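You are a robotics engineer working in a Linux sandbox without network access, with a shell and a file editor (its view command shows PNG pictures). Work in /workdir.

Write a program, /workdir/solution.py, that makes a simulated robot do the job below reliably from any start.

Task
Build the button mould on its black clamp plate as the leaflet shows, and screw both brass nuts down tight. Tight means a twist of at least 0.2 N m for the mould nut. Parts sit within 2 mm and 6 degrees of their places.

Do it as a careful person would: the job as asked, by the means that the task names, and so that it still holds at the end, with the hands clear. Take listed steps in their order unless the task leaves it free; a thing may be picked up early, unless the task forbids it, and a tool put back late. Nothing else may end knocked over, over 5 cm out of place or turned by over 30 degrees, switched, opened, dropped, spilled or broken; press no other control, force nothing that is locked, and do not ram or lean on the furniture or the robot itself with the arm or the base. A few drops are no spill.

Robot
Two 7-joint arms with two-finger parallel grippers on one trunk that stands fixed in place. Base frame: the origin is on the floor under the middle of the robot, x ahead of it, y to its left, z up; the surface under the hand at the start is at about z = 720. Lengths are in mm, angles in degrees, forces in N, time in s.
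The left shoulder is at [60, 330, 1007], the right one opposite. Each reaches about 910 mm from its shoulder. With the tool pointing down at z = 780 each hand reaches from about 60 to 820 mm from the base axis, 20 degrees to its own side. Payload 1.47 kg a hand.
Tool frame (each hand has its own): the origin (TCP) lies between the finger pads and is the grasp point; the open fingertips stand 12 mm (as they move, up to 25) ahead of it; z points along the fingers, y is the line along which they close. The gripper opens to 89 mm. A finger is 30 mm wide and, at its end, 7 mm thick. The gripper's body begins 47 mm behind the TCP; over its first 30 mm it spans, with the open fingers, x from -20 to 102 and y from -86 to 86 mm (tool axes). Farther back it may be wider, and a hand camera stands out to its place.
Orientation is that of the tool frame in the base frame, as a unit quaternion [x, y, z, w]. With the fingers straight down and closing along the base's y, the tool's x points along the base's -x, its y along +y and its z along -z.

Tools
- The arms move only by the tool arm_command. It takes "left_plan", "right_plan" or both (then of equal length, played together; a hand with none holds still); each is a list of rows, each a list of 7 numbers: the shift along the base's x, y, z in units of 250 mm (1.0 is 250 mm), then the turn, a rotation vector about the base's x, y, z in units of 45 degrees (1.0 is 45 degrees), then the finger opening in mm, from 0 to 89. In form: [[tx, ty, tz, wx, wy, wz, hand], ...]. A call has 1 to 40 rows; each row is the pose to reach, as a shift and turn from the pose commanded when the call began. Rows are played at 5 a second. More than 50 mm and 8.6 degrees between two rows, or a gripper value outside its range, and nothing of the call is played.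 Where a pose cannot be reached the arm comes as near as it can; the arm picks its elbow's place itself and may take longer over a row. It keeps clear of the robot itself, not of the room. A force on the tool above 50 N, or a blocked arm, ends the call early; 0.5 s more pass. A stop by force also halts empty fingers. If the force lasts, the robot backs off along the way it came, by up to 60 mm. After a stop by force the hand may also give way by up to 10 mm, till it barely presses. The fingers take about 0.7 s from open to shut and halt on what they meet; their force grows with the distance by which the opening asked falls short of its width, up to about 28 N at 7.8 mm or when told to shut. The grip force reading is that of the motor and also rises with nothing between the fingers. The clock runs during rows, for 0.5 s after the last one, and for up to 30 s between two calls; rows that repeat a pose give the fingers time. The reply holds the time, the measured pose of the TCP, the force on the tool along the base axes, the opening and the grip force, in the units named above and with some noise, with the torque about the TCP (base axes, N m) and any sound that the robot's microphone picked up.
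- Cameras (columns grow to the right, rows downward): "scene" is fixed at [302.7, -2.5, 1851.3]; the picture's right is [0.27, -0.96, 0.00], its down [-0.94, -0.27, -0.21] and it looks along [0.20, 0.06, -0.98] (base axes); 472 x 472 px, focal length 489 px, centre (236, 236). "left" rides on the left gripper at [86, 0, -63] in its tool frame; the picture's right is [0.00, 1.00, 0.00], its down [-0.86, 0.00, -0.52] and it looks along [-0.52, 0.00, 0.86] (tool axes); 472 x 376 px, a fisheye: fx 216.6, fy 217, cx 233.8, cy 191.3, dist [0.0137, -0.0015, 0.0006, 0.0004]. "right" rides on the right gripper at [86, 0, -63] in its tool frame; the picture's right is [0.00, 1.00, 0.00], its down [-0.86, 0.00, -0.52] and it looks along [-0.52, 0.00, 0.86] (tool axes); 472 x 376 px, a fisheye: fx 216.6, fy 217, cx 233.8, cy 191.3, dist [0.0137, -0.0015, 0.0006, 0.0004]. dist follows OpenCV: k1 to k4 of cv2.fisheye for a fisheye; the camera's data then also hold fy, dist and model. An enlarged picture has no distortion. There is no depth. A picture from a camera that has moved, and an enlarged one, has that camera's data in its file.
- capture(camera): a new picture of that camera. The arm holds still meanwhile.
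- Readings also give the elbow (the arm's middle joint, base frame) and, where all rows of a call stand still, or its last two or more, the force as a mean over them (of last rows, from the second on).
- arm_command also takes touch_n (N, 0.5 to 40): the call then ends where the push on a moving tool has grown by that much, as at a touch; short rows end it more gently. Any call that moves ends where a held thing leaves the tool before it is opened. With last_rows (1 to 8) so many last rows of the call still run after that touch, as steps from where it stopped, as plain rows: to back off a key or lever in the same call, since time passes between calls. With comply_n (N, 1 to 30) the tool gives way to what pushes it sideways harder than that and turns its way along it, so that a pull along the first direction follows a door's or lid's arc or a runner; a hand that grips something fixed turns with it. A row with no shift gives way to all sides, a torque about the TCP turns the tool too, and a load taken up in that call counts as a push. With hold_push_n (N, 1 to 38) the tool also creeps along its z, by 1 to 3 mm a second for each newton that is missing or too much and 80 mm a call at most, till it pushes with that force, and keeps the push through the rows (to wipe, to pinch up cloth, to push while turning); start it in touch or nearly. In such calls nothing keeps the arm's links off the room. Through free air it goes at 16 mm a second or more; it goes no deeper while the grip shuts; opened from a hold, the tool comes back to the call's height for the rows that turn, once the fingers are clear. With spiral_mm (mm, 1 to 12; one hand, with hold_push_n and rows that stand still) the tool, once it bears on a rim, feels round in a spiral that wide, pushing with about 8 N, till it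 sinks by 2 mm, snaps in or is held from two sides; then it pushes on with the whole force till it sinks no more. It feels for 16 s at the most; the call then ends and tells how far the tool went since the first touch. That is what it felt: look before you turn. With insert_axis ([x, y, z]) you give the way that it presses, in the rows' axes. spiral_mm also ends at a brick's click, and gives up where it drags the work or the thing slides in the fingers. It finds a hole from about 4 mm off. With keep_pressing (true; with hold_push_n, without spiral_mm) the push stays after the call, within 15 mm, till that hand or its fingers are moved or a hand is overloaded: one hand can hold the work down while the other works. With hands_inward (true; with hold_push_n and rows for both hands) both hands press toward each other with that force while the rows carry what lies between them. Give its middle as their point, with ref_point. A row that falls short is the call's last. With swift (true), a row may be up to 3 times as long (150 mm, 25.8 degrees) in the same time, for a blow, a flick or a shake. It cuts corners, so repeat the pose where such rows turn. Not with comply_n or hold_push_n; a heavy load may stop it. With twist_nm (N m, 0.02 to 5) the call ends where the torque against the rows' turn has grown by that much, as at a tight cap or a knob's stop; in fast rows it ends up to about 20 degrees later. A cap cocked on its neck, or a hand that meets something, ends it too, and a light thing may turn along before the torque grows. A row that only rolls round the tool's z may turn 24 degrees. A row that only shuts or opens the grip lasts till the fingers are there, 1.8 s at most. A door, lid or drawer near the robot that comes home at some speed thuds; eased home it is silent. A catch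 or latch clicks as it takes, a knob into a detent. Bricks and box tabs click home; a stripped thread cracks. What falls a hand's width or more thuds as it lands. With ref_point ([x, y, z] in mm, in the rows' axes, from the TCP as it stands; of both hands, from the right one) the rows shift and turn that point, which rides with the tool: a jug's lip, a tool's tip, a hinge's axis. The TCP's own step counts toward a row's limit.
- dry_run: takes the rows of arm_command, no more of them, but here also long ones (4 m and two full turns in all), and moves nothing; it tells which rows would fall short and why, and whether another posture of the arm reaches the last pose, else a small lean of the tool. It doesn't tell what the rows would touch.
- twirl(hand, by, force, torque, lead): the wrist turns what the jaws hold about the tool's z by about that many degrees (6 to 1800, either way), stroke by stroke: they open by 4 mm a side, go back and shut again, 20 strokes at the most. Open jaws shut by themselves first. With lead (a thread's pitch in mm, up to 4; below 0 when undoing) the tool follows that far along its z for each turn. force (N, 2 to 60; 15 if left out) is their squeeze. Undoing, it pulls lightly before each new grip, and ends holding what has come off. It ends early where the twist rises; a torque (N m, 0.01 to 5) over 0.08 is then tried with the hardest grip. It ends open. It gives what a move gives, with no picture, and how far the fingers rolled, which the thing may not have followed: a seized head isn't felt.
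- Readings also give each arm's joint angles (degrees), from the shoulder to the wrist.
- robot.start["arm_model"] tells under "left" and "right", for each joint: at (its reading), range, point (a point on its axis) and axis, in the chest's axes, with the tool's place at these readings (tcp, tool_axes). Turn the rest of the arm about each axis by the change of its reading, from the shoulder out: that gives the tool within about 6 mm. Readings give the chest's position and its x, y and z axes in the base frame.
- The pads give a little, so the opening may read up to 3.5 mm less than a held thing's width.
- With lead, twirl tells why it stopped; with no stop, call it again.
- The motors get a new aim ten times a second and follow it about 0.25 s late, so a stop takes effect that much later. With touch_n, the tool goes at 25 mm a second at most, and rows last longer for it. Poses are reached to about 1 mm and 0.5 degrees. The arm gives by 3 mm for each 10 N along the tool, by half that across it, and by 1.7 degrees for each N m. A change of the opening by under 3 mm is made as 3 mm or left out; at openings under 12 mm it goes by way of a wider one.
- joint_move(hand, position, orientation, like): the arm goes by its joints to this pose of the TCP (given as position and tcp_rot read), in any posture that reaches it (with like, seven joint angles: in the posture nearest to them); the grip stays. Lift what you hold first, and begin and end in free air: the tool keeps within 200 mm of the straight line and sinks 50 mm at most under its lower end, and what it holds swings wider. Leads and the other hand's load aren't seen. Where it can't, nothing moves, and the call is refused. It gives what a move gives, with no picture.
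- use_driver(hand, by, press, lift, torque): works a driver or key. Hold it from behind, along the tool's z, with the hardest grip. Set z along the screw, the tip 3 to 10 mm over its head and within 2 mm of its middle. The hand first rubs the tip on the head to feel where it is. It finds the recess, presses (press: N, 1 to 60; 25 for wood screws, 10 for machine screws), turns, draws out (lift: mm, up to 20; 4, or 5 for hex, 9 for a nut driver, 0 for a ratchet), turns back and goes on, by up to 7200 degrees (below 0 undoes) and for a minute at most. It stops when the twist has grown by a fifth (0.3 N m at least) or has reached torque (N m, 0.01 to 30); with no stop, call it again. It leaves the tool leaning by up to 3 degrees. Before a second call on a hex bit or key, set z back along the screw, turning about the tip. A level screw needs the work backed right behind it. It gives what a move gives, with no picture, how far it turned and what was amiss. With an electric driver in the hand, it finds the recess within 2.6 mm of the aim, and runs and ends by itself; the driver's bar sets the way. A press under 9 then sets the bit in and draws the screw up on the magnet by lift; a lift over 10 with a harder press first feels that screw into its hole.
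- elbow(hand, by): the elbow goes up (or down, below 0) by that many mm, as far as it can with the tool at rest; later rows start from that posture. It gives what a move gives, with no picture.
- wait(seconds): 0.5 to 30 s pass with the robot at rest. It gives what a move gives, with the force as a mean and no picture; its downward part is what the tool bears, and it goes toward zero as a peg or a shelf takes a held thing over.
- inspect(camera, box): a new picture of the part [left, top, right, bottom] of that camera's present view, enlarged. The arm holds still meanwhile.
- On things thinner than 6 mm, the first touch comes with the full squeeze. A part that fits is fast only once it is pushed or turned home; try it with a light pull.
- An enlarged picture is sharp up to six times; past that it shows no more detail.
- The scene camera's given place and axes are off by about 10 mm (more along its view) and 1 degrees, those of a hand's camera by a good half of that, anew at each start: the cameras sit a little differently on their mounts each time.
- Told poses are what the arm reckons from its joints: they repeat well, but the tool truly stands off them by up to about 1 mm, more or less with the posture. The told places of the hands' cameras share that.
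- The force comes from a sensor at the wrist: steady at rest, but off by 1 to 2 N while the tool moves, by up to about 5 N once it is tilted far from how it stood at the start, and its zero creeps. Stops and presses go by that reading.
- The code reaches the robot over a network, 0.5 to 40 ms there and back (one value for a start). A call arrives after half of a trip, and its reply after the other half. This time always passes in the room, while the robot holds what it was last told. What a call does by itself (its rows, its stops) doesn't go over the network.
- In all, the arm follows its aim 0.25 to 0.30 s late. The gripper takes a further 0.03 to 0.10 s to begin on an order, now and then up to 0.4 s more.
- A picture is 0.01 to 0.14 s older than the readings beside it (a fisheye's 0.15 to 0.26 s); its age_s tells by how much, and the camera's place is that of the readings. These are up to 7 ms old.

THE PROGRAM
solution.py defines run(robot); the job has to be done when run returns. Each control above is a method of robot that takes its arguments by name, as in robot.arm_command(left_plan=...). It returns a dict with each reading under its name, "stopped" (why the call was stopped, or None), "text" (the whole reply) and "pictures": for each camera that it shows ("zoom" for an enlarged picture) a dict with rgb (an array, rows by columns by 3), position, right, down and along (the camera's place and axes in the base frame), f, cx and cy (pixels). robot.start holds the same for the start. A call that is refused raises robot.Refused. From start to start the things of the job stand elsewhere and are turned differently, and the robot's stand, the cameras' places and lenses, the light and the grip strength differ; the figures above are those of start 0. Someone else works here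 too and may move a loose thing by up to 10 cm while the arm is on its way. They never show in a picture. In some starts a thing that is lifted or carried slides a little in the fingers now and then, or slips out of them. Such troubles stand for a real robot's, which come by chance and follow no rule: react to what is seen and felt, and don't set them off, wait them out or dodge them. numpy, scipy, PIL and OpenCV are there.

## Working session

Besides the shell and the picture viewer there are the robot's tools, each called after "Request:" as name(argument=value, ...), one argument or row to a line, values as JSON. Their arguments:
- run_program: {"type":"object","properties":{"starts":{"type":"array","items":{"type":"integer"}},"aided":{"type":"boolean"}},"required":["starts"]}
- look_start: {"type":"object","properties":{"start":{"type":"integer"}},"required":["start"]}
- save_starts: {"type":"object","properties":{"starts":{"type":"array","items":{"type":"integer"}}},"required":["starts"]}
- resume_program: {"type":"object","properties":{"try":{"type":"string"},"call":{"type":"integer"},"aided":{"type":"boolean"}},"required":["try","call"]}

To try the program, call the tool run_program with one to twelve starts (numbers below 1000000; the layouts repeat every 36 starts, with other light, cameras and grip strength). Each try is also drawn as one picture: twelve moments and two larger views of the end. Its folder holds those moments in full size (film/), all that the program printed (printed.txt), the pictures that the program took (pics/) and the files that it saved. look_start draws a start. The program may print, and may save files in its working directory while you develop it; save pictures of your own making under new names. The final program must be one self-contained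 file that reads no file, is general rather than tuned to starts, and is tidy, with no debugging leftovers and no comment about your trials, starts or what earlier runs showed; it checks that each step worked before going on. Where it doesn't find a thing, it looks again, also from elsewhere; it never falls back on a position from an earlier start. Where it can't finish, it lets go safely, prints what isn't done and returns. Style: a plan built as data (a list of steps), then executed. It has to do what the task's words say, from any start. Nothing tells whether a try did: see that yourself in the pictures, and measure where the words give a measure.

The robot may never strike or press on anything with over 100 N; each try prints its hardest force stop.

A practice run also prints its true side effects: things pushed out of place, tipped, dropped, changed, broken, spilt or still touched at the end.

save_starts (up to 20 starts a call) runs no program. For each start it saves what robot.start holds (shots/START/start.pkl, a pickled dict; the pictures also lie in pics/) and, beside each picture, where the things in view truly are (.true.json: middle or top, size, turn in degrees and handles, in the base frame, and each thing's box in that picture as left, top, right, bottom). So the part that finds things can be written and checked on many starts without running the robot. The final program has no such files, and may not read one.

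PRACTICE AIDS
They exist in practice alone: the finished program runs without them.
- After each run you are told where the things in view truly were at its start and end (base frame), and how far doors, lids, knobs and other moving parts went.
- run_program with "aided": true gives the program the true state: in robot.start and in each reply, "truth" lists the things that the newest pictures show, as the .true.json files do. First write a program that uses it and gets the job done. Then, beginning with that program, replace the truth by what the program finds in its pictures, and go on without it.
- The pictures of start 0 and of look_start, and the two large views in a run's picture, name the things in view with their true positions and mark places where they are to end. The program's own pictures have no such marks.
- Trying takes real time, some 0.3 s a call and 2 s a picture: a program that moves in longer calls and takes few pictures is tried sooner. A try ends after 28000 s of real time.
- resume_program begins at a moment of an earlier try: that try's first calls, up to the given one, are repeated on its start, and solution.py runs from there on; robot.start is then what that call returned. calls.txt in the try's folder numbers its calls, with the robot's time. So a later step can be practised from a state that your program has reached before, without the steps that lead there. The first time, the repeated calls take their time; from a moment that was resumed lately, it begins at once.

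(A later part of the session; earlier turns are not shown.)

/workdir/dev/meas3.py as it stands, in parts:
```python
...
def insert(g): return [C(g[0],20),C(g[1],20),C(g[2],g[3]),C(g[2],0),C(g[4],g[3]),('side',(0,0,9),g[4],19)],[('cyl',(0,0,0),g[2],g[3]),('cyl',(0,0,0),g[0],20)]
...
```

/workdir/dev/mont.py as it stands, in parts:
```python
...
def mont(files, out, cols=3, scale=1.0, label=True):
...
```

```bash
cd /workdir && cat dev/collect.py dev/vis0.py dev/mont.py
```

```text
import pickle, time
exec(open('/workdir/src/a_base.py').read()); exec(open('/workdir/src/c_arm.py').read())
PICS=[]; TRUTH={}
LOG=open('log.txt','w')
def log(*a): print(*a,file=LOG,flush=True)
class View:
    def __init__(s,pic,arm):
        pic=dict(pic); pic.update(side=arm.side,opening=arm.opening,tool=arm.tool,joints=arm.joints,tag=TAG[0]); PICS.append(pic)
        log(TAG[0],arm.side,np.round(arm.tool[:3,3]),round(arm.roll(arm.tool)),round(arm.spare_reach(arm.tool)),arm.joints,pic['f'])
TAG=['']
class Spy:
    def __init__(s,r): s.r=r; s.start=r.start; s.note(r.start)
    def note(s,reply):
        for t in reply.get('truth',[]): TRUTH.setdefault((t['name'],tuple(t['centre'])),(len(PICS),t))
        return reply
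    def __getattr__(s,n): return lambda **k: s.note(getattr(s.r,n)(**k))
def run(robot):
    robot=Spy(robot)
    arms=[Arm(robot,s) for s in SIDES]
    for a in arms: a.park(); log(a.joints)
    pins=[k[1] for k in TRUTH if k[0]=='ejector pin']
    for a in arms:
        for x,y in ((400,410),(400,140),(750,140),(750,410)):
            P=np.array([x,y*a.sign,TABLE]); TAG[0]='survey'
            a.travel(overhead(P,340,0,15))
            for q in square(P,80): a.look(square(q,125))
        pins=[k[1] for k in TRUTH if k[0]=='ejector pin']
        if not pins: a.park(); continue
        M=np.array([pins[0][0]-125,round((pins[0][1]-58)/50)*50. if len(pins)<2 else np.mean([p[1] for p in pins[:2]])-58,TABLE+14])
        az=heading(M-a.shoulder)
        for roll,lean in ((-110,0),(-55,15),(0,30),(0,5),(55,15),(110,0)):
            TAG[0]='calib'
            R=tool_axes(az+roll,lean)
            T=pose(M-R@(CAMERA[:3,3]+CAMERA[:3,:3]@[0,-55,215]),R)
            T=raised(T,max(0,870-T[2,3]))
            while a.spare_reach(T)<15: T=pose(-10*np.array([np.cos(np.radians(az)),np.sin(np.radians(az)),0]))@T
            a.travel(T,height=870)
            for s in(1,-1): a.look(np.vstack([square(M+[0,s*55,0],55),square(M+[0,s*63,92],8)]))
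        a.park(); log(a.joints)
    pickle.dump((PICS,TRUTH),open('pics.pkl','wb'))
import numpy as np, cv2
from scipy.spatial.transform import Rotation as Rot
def pose(p=(0,0,0),R=None,yaw=0.):
    T=np.eye(4); T[:3,3]=p
    T[:3,:3]=Rot.from_euler('z',yaw,degrees=True).as_matrix() if R is None else R
    return T
def twist(d): return pose(d[:3],Rot.from_rotvec(d[3:],degrees=True).as_matrix())
def apply(T,X): return X@T[:3,:3].T+T[:3,3]
inv=np.linalg.inv
class View:
    def __init__(s,pic):
        R=np.array([pic['right'],pic['down'],pic['along']]).T
        u,_,vt=np.linalg.svd(R); s.told=pose(pic['position'],u@vt)
        s.f=pic['f']; s.c=np.array([pic['cx'],pic['cy']])-.5; s.rgb=pic['rgb']; s.hand=pic.get('hand')
        s.img=cv2.GaussianBlur(pic['rgb'].astype(np.float32),(0,0),.8); s.T=s.told
    def project(s,X,T=None):
        T=s.T if T is None else T
        q=(X-T[:3,3])@T[:3,:3]
        return s.c+s.f*q[...,:2]/np.maximum(q[...,2:],1)
# primitives: ('line',a,b) ('circle',c,r) ('side',c,r,z1); solids ('box',c,half) ('cyl',c,r,z0,z1)
def samples(prims,eye,step=1.5):
    X=[];D=[];I=[]
    for k,p in enumerate(prims):
        if p[0]=='line':
            a,b=np.array(p[1],float),np.array(p[2],float); L=np.linalg.norm(b-a); n=max(2,int(L/step))
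            t=np.linspace(1/L,1-1/L,n)[:,None]; x=a+t*(b-a); d=np.tile((b-a)/L,(n,1))
        elif p[0]=='circle':
            n=max(20,int(2*np.pi*p[2]/step)); t=np.arange(n)*2*np.pi/n
            x=np.array(p[1])+p[2]*np.c_[np.cos(t),np.sin(t),0*t]; d=np.c_[-np.sin(t),np.cos(t),0*t]
        else:
            c=np.array(p[1],float); e=eye[:2]-c[:2]; L=np.linalg.norm(e)
            if L<p[2]*1.5: continue
            a=np.arctan2(e[1],e[0])+np.array([1,-1])*np.arccos(p[2]/L); z=np.arange(c[2]+.5,p[3],step)
            x=np.vstack([np.c_[np.tile(c[:2]+p[2]*np.array([np.cos(b),np.sin(b)]),(len(z),1)),z] for b in a]); d=np.tile([0,0,1.],(len(x),1))
        X.append(x);D.append(d);I.append(np.full(len(x),k))
    return np.vstack(X),np.vstack(D),np.concatenate(I)
def hidden(solids,eye,X,eps=.25):
    d=eye-X; d=np.where(np.abs(d)<1e-9,1e-9,d); out=np.zeros(len(X),bool)
    for s in solids:
        if s[0]=='box':
            lo=(np.array(s[1])+eps-X)/d; hi=(np.array(s[2])-eps-X)/d
            t0=np.minimum(lo,hi).max(1); t1=np.maximum(lo,hi).min(1)
        else:
            c=np.array(s[1]); o=X[:,:2]-c[:2]; a=(d[:,:2]**2).sum(1); b=(o*d[:,:2]).sum(1); q=b*b-a*((o*o).sum(1)-(s[2]-eps)**2)
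            r=np.sqrt(np.maximum(q,0)); za=(c[2]+eps-X[:,2])/d[:,2]; zb=(s[3]-eps-X[:,2])/d[:,2]
            t0=np.maximum((-b-r)/a,np.minimum(za,zb)); t1=np.minimum((-b+r)/a,np.maximum(za,zb))
        out|=np.maximum(t0,0)<np.minimum(t1,1)
    return out
def box(sx,sy,z0,z1,x=0,y=0,low=False):
    c=[(x+a*sx/2,y+b*sy/2) for a,b in((1,1),(-1,1),(-1,-1),(1,-1))]
    pr=[('line',(*c[i],z1),(*c[i-1],z1)) for i in range(4)]
    if low: pr+=[('line',(*c[i],z0),(*c[i-1],z0)) for i in range(4)]+[('line',(*c[i],z0),(*c[i],z1)) for i in range(4)]
    return pr,[('box',(*c[2],z0),(*c[0],z1))]
W=np.array([[.577,.577,.577],[1.06,-1.06,0],[.5,.5,-1.]],np.float32)
def search(v,uv,n,r):
    s=np.arange(-r-2,r+3.); t=np.c_[-n[:,1],n[:,0]]
    pr=0
    for k in(-2,0,2):
        g=(uv[:,None]+k*t[:,None]+s[None,:,None]*n[:,None]).astype(np.float32)
        pr=pr+cv2.remap(v.img,g[...,0],g[...,1],cv2.INTER_LINEAR,borderMode=cv2.BORDER_REPLICATE)/3
    G=np.linalg.norm((pr[:,2:]-pr[:,:-2])@W.T,axis=2)/(pr.mean((1,2))[:,None]+30)
    m=G[:,1:-1]; pk=(m>=G[:,:-2])&(m>G[:,2:])
    sc=np.where(pk,m*np.exp(-.5*(s[2:-2]/(r*.7))**2),0); j=sc.argmax(1); i=np.arange(len(j))
    a,b,c=G[i,j],G[i,j+1],G[i,j+2]
    off=s[j+2]+np.clip(.5*(a-c)/np.minimum(a-2*b+c,-1e-9),-.5,.5)
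    return off,np.where(pk[i,j],b,0)
def match(v,shape,T,r,step=1.5,occ=()):
    eye=apply(inv(T),v.T[:3,3]); X,D,I=samples(shape[0],eye,step)
    ok=~hidden(shape[1],eye,X); Xw=apply(T,X)
    for sh,To in occ: ok&=~hidden(sh[1],apply(inv(To),v.T[:3,3]),apply(inv(To),Xw),-1)
    uv=v.project(Xw); t=v.project(apply(T,X+.1*D))-uv; t/=np.linalg.norm(t,axis=1)[:,None]+1e-12
    ok&=(uv>3).all(1)&(uv<468).all(1)&(((Xw-v.T[:3,3])@v.T[:3,2])>20)
    X,I,uv,t=X[ok],I[ok],uv[ok],t[ok]; n=np.c_[t[:,1],-t[:,0]]
    if not len(X): return X,I,uv,n,np.zeros(0)
    off,g=search(v,uv,n,r)
    return X,I,uv+off[:,None]*n,n,g
def draw(v,items,scale=2,step=1.):
    im=cv2.resize(v.rgb,None,fx=scale,fy=scale,interpolation=cv2.INTER_CUBIC)
    for shape,T in items:
        eye=apply(inv(T),v.T[:3,3]); X,D,I=samples(shape[0],eye,step); X=X[~hidden(shape[1],eye,X)]
        for u in (v.project(apply(T,X))+.5)*scale-.5:
            if np.abs(u).max()<5000: cv2.circle(im,(int(round(u[0]*8)),int(round(u[1]*8))),4,(0,255,255),-1,cv2.LINE_AA,3)
    return im
import sys, numpy as np
from PIL import Image, ImageDraw
def mont(files, out, cols=3, scale=1.0, label=True):
    ims=[Image.open(f).convert('RGB') if isinstance(f,str) else Image.fromarray(f) for f in files]
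    if scale!=1: ims=[i.resize((int(i.width*scale),int(i.height*scale)),Image.LANCZOS) for i in ims]
    w=max(i.width for i in ims); h=max(i.height for i in ims)
    rows=(len(ims)+cols-1)//cols
    M=Image.new('RGB',(w*min(cols,len(ims)),h*rows))
    for k,i in enumerate(ims):
        M.paste(i,((k%cols)*w,(k//cols)*h))
        if label and isinstance(files[k],str): ImageDraw.Draw(M).text(((k%cols)*w+3,(k//cols)*h+3),files[k].split('/')[-1],fill=(0,255,255))
    M.save(out)
if __name__=='__main__':
    mont(sys.argv[4:], sys.argv[1], int(sys.argv[2]), float(sys.argv[3]))
```

View /workdir/start0/pics/000_scene.png

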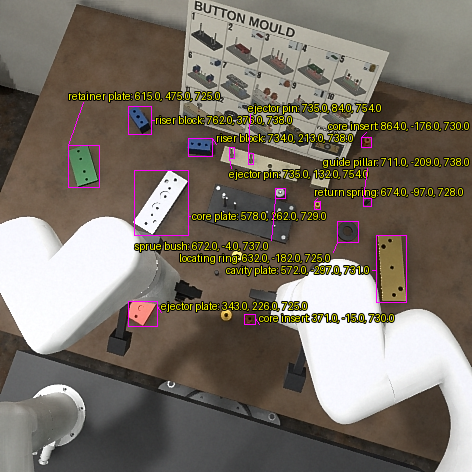

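```bash
cd /workdir && cat dev/meas3.py dev/meas4.py; ls pics | head -50; ls runs/007_start0 runs/007_start0/pics | head -30
```

```text
import sys; sys.path.insert(0,'dev')
from meas1 import *
d=np.load('/tmp/dleft.npy')
for v in V: v.T=v.told@twist(d)
exec(open('dev/meas2.py').read().split("def pts")[1].join(["def pts",""]).split("vs=[13")[0])
def fitfree(build,g0,q,vs,radii=(20,12,8,5,3,3),prior=.3,ew=1.):
    g0=np.array(g0,float); g=g0.copy(); q=np.array(q,float); e=np.zeros((len(vs),3))
    T0=[V[i].T.copy() for i in vs]
    for it,r in enumerate(radii):
        sh=build(g); M=[]
        for k,i in enumerate(vs):
            V[i].T=pose(e[k])@T0[k]
            X,I,uv,n,gg=match(V[i],sh,pose([q[0],q[1],720],yaw=q[2]),r,step=.7); M.append((V[i],k,par(sh[0],I,X),I,uv,n,gg))
        def res(x):
            g_=x[3:3+len(g)]; e_=x[3+len(g):].reshape(-1,3)
            out=[(g_-g0)*(prior if it>1 else 50),(e_*ew).ravel(),[(x[2]-q[2])*.01]]; pr=build(g_)[0]; T=pose([x[0],x[1],720],yaw=x[2])
            for v,k,t,I,uv,n,gg in M:
                ee=((v.project(apply(T,pts(pr,I,t)),pose(e_[k])@T0[k])-uv)*n).sum(1)*np.minimum(gg/.15,1)
                c=r/4; out.append(np.sign(ee)*c*np.sqrt(np.log1p((ee/c)**2)))
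            return np.concatenate(out)
        s=least_squares(res,np.r_[q,g,e.ravel()],max_nfev=8)
        q=s.x[:3]; g=s.x[3:3+len(g)]; e=s.x[3+len(g):].reshape(-1,3)
    print(build.__name__,q,g,e.ravel(),np.median(np.abs(s.fun)))
    for k,i in enumerate(vs): V[i].T=pose(e[k])@T0[k]
    return [draw(V[i],[(build(g),pose([q[0],q[1],720],yaw=q[2]))],1.) for i in vs]
C=lambda r,z:('circle',(0,0,z),r)
def nut(g): return [C(g[0],13),C(g[1],13),C(g[2],0)],[('cyl',(0,0,0),g[0],13)]
def insert(g): return [C(g[0],20),C(g[1],20),C(g[2],g[3]),C(g[2],0),C(g[4],g[3]),('side',(0,0,9),g[4],19)],[('cyl',(0,0,0),g[2],g[3]),('cyl',(0,0,0),g[0],20)]
def pillar(g): return [C(g[0],36),('side',(0,0,3),g[1],33)],[]
def spring(g): return [C(g[0],16),C(g[1],16),C(g[0],0)],[('cyl',(0,0,0),g[0],16)]
def ring(g): return [C(g[0],10),C(g[1],10),C(g[0],0)],[('cyl',(0,0,0),g[0],10)]
def sprue(g): return [C(g[0],34),C(g[1],34),C(11,g[2]),('side',(0,0,1),g[3],20)],[('cyl',(0,0,g[2]),11,33)]
def ej(g): return plate(g[0],g[1],10,[(g[2],0,g[3]),(g[4],0,g[5])])
def ca(g): return plate(152,54,22,[(g[0],0,g[1]),(g[2],g[3],g[4]),(0,0,g[5])])
def ri(g): return plate(26,54,36,[(0,0,g[0]),(0,g[1],g[2])])
def rack(g):
    pr,so=box(g[0],g[1],0,g[2])
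    pr+=[('circle',(x,0,g[2]),r) for x,r in((72,g[3]),(24,g[3]),(-24,g[4]),(-72,g[4]))]
    pr+=[('circle',(x,0,g[5]),g[6]) for x in(72,24)]+[('side',(x,0,25),g[7],60) for x in(72,24)]
    p2,s2=box(g[8],g[9],0,g[10],g[11],0)
    return pr+p2+[('circle',(g[11],0,g[10]),4.5)],so+s2+[('cyl',(x,0,5),3,62) for x in(72,24)]
ims=[]
ims+=fitfree(nut,[12,4.6,13],[502,52,0],[8,9])
ims+=fitfree(insert,[7.3,3.7,12,8,8],[371,-15,0],[10,11])
ims+=fitfree(pillar,[3.8,5],[450,86,0],[6,7])
ims+=fitfree(sprue,[10.5,4.5,24,4],[672,-4,0],[28,16,20],ew=5)
ims+=fitfree(ej,[96,50,38,7,17,13.5],[343,226,-14],[0,1])[:1]
ims+=fitfree(ej,[96,50,38,7,17,7],[615,475,-145],[2,3])[:1]
ims+=fitfree(ri,[9,17,7],[734,213,-170],[12])
ims+=fitfree(rack,[192,42,14,6.5,5.5,63,2,3,44,44,28,-140],[735,60,90],[13,14,27,29,17,21,24],ew=10,radii=(12,8,8,5,3,3))[1:4]
for i in range(30,36): V[i].T=V[i].told
ims+=fitfree(spring,[7,3.6],[485,-148,0],[30,31],radii=(70,40,20,12,8,5,3,3),ew=.1)
ims+=fitfree(ring,[24,11.5],[632,-182,0],[32,33],radii=(40,20,12,8,5,3,3),ew=.1)
ims+=fitfree(ca,[63,9,49,16,11,9],[572,-297,-164],[35],ew=.1)
mont(ims,'/tmp/m.png',5,.85)
import sys,pickle; sys.path.insert(0,'dev')
from vis0 import *
from mont import mont
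P=pickle.load(open('runs/005_start16/pics.pkl','rb')); V=[View(p) for p in P]
def tip(o): return 12+np.sqrt(55**2-(o/2-9.035)**2)-42.04
def hand(o):
    t=tip(o); B=[]
    for s in (1,-1):
        for (x,y0,y1,z0,z1) in ((15,0,7,-38,0),(9,7,13,-38,-6),(15,2,22,-56,-38),(8,22,44,-85,-48)):
            ys=sorted((s*(o/2+y0),s*(o/2+y1))); B.append(((-x,ys[0],t+z0),(x,ys[1],t+z1)))
    B+=[((-20,-54,-62),(20,54,-47)),((-30,-54,-100),(30,54,-62)),((-38,-50,-150),(38,50,-100)),((-52,-18,-122),(-30,18,-84)),((70,-13,-85),(104,13,-50))]
    return B
def wire(im,v,T,B,sh,s):
    for lo,hi in B:
        c=np.array([[(lo,hi)[i][0],(lo,hi)[j][1],(lo,hi)[k][2]] for i in(0,1) for j in(0,1) for k in(0,1)],float)
        u=(v.project(apply(T,c)+sh)+.5)*s
        for a in range(8):
            for b in (1,2,4):
                if not a&b: cv2.line(im,tuple(u[a].astype(int)),tuple(u[a|b].astype(int)),(0,255,255),1,cv2.LINE_AA)
ims=[]
for i in (0,1,3,5,7,8):
    r=P[i]['read']; T=pose(r['left_position'],Rot.from_quat(r['left_tcp_rot']).as_matrix())
    im=cv2.resize((255*(V[i].rgb/255.)**.6).astype(np.uint8),None,fx=1.4,fy=1.4,interpolation=cv2.INTER_CUBIC)
    wire(im,V[i],T,hand(r['left_opening']),np.array([float(a) for a in sys.argv[1:4]]),1.4); ims.append(im)
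mont(ims,'/tmp/m.png',3)
runs/007_start0:
calls.txt
film
film.png
log.txt
pics
pics.pkl
printed.txt
solution.py

runs/007_start0/pics:
000_left.json
000_left.png
000_right.json
000_right.png
000_scene.json
000_scene.png
008_zoom.json
008_zoom.png
009_zoom.json
009_zoom.png
010_zoom.json
010_zoom.png
011_zoom.json
011_zoom.png
013_zoom.json
013_zoom.png
014_zoom.json
014_zoom.png
015_zoom.json
```

```bash
cd /workdir && python3 -c "
import pickle,numpy as np
for r in ('007_start0','007_start13'):
    P,T=pickle.load(open(f'runs/{r}/pics.pkl','rb'))
    print(len(P),P[0].keys())
    for k,(n,t) in T.items(): print(n,t)
"; cat runs/007_start0/printed.txt | head -60
```

```text
56 dict_keys(['position', 'right', 'down', 'along', 'f', 'cx', 'cy', 'age_s', 'rgb', 'side', 'opening', 'tool', 'joints', 'tag'])
0 {'name': 'ejector plate', 'centre': [343.0, 226.0, 725.0], 'size': [96.0, 50.0, 10.0], 'yaw': -14.0, 'tilt': 0, 'foot_top_z': [720.0, 730.0]}
0 {'name': 'retainer plate', 'centre': [615.0, 475.0, 725.0], 'size': [96.0, 50.0, 10.0], 'yaw': -145.0, 'tilt': 0, 'foot_top_z': [720.0, 730.0]}
0 {'name': 'core plate', 'centre': [578.0, 262.0, 729.0], 'size': [152.0, 54.0, 18.0], 'yaw': 164.0, 'tilt': 0, 'foot_top_z': [720.0, 738.0]}
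0 {'name': 'cavity plate', 'centre': [572.0, -297.0, 731.0], 'size': [152.0, 54.0, 22.0], 'yaw': -164.0, 'tilt': 0, 'foot_top_z': [720.0, 742.0]}
0 {'name': 'riser block', 'centre': [762.0, 376.0, 738.0], 'size': [26.0, 54.0, 36.0], 'yaw': 140.0, 'tilt': 0, 'foot_top_z': [720.0, 756.0]}
0 {'name': 'ejector pin', 'centre': [735.0, 132.0, 754.0], 'size': [12.0, 12.0, 60.0], 'yaw': -90.0, 'tilt': 0, 'foot_top_z': [724.0, 783.0]}
0 {'name': 'return spring', 'centre': [674.0, -97.0, 728.0], 'size': [14.0, 14.0, 16.0], 'yaw': -150.0, 'tilt': 0, 'foot_top_z': [720.0, 736.0]}
0 {'name': 'core insert', 'centre': [371.0, -15.0, 730.0], 'size': [24.0, 24.0, 20.0], 'yaw': -139.0, 'tilt': 0, 'foot_top_z': [720.0, 740.0]}
0 {'name': 'guide pillar', 'centre': [711.0, -209.0, 738.0], 'size': [10.0, 10.0, 36.0], 'yaw': -102.0, 'tilt': 0, 'foot_top_z': [720.0, 756.0]}
0 {'name': 'riser block', 'centre': [734.0, 213.0, 738.0], 'size': [26.0, 54.0, 36.0], 'yaw': -170.0, 'tilt': 0, 'foot_top_z': [720.0, 756.0]}
0 {'name': 'ejector pin', 'centre': [735.0, 84.0, 754.0], 'size': [12.0, 12.0, 60.0], 'yaw': -90.0, 'tilt': 0, 'foot_top_z': [724.0, 783.0]}
0 {'name': 'return spring', 'centre': [485.0, -148.0, 728.0], 'size': [14.0, 14.0, 16.0], 'yaw': -48.0, 'tilt': 0, 'foot_top_z': [720.0, 736.0]}
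0 {'name': 'core insert', 'centre': [864.0, -176.0, 730.0], 'size': [24.0, 24.0, 20.0], 'yaw': 170.0, 'tilt': 0, 'foot_top_z': [720.0, 740.0]}
0 {'name': 'guide pillar', 'centre': [450.0, 86.0, 738.0], 'size': [10.0, 10.0, 36.0], 'yaw': 80.0, 'tilt': 0, 'foot_top_z': [720.0, 756.0]}
0 {'name': 'sprue bush', 'centre': [672.0, -4.0, 737.0], 'size': [22.0, 22.0, 34.0], 'yaw': 141.0, 'tilt': 0, 'foot_top_z': [720.0, 754.0]}
0 {'name': 'locating ring', 'centre': [632.0, -182.0, 725.0], 'size': [48.0, 48.0, 10.0], 'yaw': -56.0, 'tilt': 0, 'foot_top_z': [720.0, 730.0]}
56 dict_keys(['position', 'right', 'down', 'along', 'f', 'cx', 'cy', 'age_s', 'rgb', 'side', 'opening', 'tool', 'joints', 'tag'])
0 {'name': 'ejector plate', 'centre': [444.0, 206.0, 725.0], 'size': [96.0, 50.0, 10.0], 'yaw': 91.0, 'tilt': 0, 'foot_top_z': [720.0, 730.0]}
0 {'name': 'retainer plate', 'centre': [611.0, 422.0, 725.0], 'size': [96.0, 50.0, 10.0], 'yaw': -51.0, 'tilt': 0, 'foot_top_z': [720.0, 730.0]}
0 {'name': 'core plate', 'centre': [651.0, 261.0, 729.0], 'size': [152.0, 54.0, 18.0], 'yaw': -75.0, 'tilt': 0, 'foot_top_z': [720.0, 738.0]}
0 {'name': 'cavity plate', 'centre': [684.0, -107.0, 731.0], 'size': [152.0, 54.0, 22.0], 'yaw': -21.0, 'tilt': 0, 'foot_top_z': [720.0, 742.0]}
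0 {'name': 'riser block', 'centre': [558.0, 216.0, 738.0], 'size': [26.0, 54.0, 36.0], 'yaw': -165.0, 'tilt': 0, 'foot_top_z': [720.0, 756.0]}
0 {'name': 'ejector pin', 'centre': [785.0, 132.0, 754.0], 'size': [12.0, 12.0, 60.0], 'yaw': -90.0, 'tilt': 0, 'foot_top_z': [724.0, 783.0]}
0 {'name': 'return spring', 'centre': [529.0, 159.0, 728.0], 'size': [14.0, 14.0, 16.0], 'yaw': 153.0, 'tilt': 0, 'foot_top_z': [720.0, 736.0]}
0 {'name': 'core insert', 'centre': [561.0, 25.0, 730.0], 'size': [24.0, 24.0, 20.0], 'yaw': 130.0, 'tilt': 0, 'foot_top_z': [720.0, 740.0]}
0 {'name': 'guide pillar', 'centre': [731.0, 54.0, 738.0], 'size': [10.0, 10.0, 36.0], 'yaw': -131.0, 'tilt': 0, 'foot_top_z': [720.0, 756.0]}
0 {'name': 'riser block', 'centre': [777.0, 309.0, 738.0], 'size': [26.0, 54.0, 36.0], 'yaw': 81.0, 'tilt': 0, 'foot_top_z': [720.0, 756.0]}
0 {'name': 'ejector pin', 'centre': [785.0, 84.0, 754.0], 'size': [12.0, 12.0, 60.0], 'yaw': -90.0, 'tilt': 0, 'foot_top_z': [724.0, 783.0]}
0 {'name': 'return spring', 'centre': [540.0, -202.0, 728.0], 'size': [14.0, 14.0, 16.0], 'yaw': 9.0, 'tilt': 0, 'foot_top_z': [720.0, 736.0]}
0 {'name': 'core insert', 'centre': [734.0, -211.0, 730.0], 'size': [24.0, 24.0, 20.0], 'yaw': -10.0, 'tilt': 0, 'foot_top_z': [720.0, 740.0]}
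0 {'name': 'guide pillar', 'centre': [566.0, -118.0, 738.0], 'size': [10.0, 10.0, 36.0], 'yaw': -169.0, 'tilt': 0, 'foot_top_z': [720.0, 756.0]}
0 {'name': 'sprue bush', 'centre': [553.0, 119.0, 737.0], 'size': [22.0, 22.0, 34.0], 'yaw': -44.0, 'tilt': 0, 'foot_top_z': [720.0, 754.0]}
0 {'name': 'locating ring', 'centre': [628.0, -255.0, 725.0], 'size': [48.0, 48.0, 10.0], 'yaw': 84.0, 'tilt': 0, 'foot_top_z': [720.0, 730.0]}
```

```bash
cd /workdir && ls runs/002_start0/pics runs/003_start0/pics runs/004_start0/pics | grep png | tr '\n' ' '; python3 - <<'E'
import pickle,sys
sys.path.insert(0,'dev')
from mont import mont
P,T=pickle.load(open('runs/007_start0/pics.pkl','rb'))
mont([p['rgb'] for p in P if p['tag']=='calib'],'/tmp/m.png',6,.65)
E
```

```text
000_left.png 000_right.png 000_scene.png 001_zoom.png 002_zoom.png 003_zoom.png 004_zoom.png 005_zoom.png 006_zoom.png 000_left.png 000_right.png 000_scene.png 001_zoom.png 002_zoom.png 003_zoom.png 004_zoom.png 005_zoom.png 006_zoom.png 007_zoom.png 008_zoom.png 009_zoom.png 010_zoom.png 011_zoom.png 012_zoom.png 013_zoom.png 014_zoom.png 015_zoom.png 000_left.png 000_right.png 000_scene.png 006_left.png 007_zoom.png 009_left.png 010_zoom.png 011_zoom.png 012_zoom.png 
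```

View /tmp/m.png

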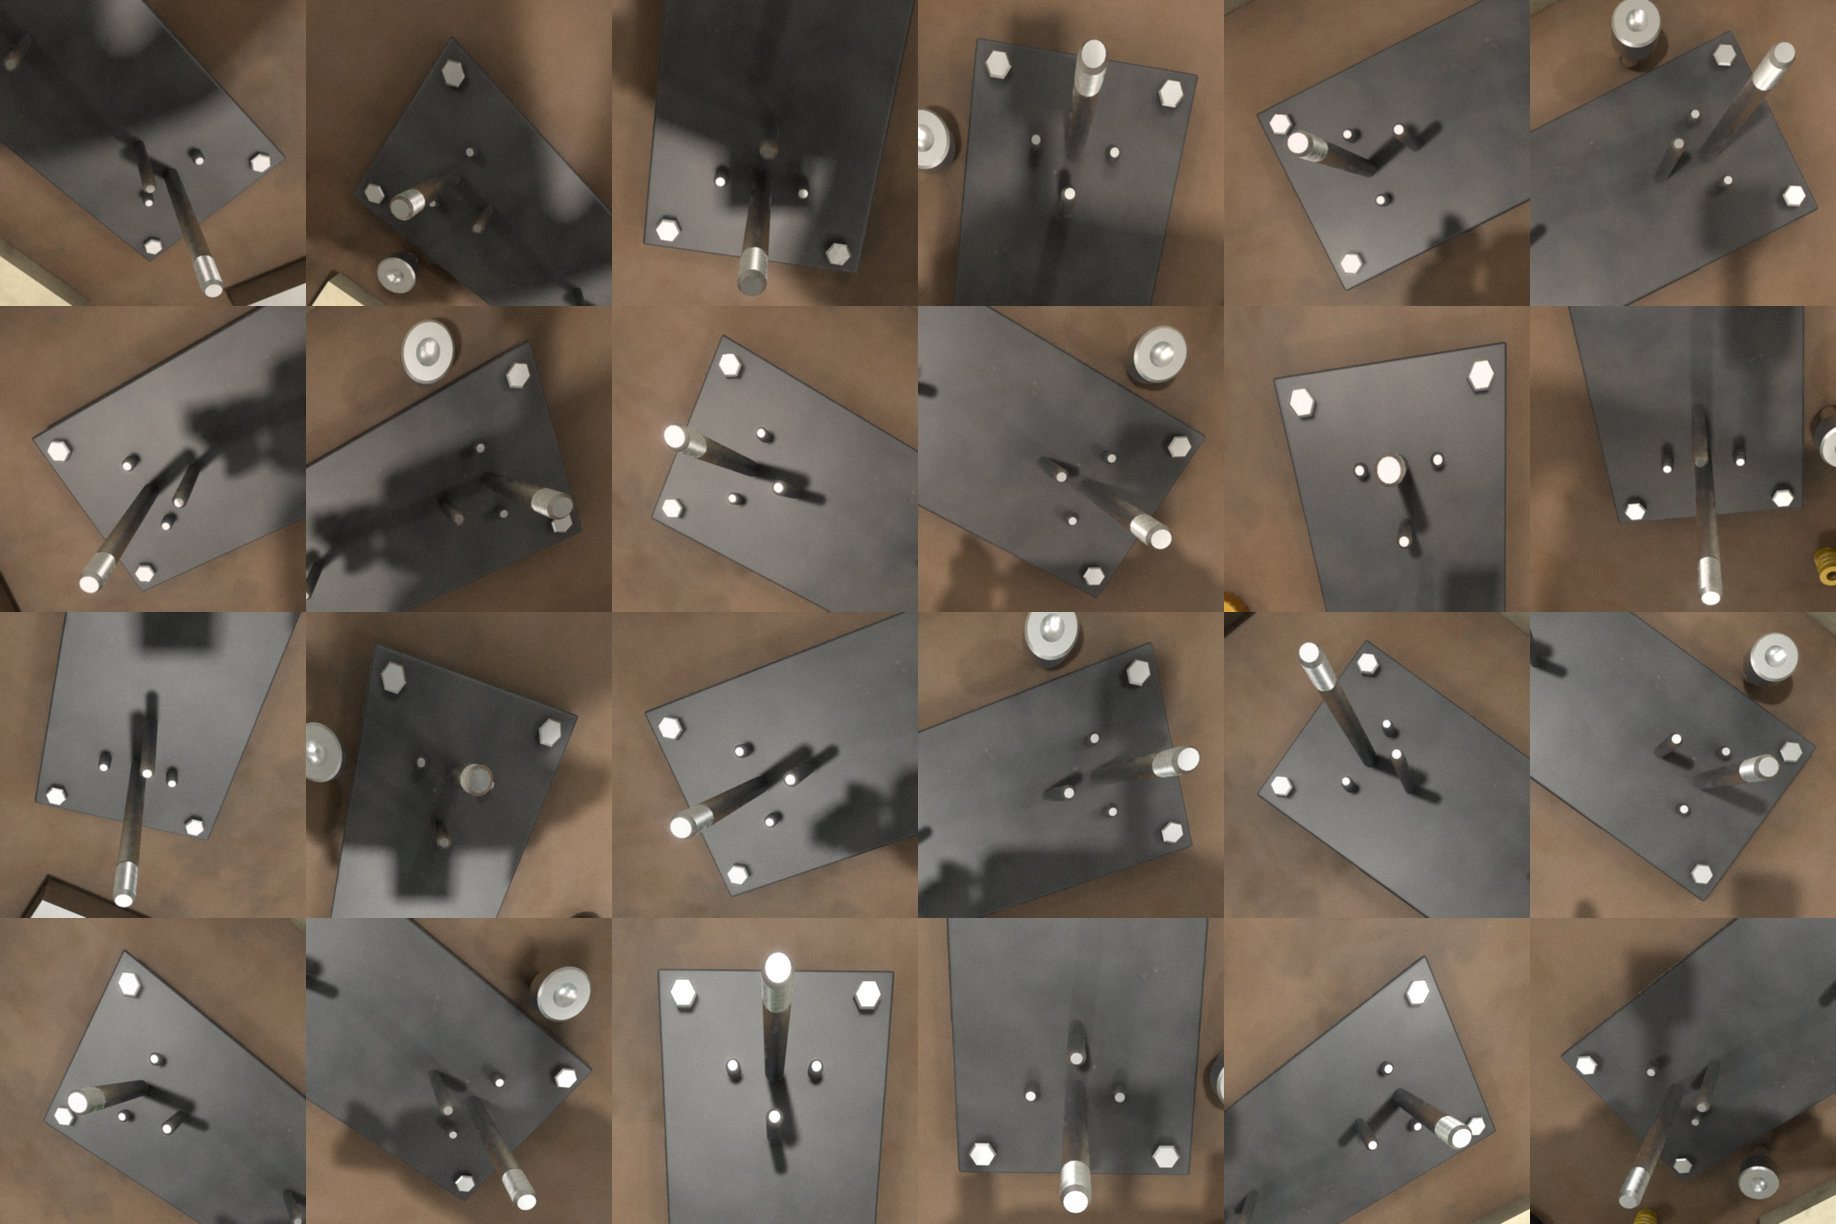

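```bash
cd /workdir && python3 dev/mont.py /tmp/m.png 4 1.0 runs/003_start0/pics/00[1-9]_zoom.png runs/003_start0/pics/01[0-2]_zoom.png
```

```text
(no output)
```

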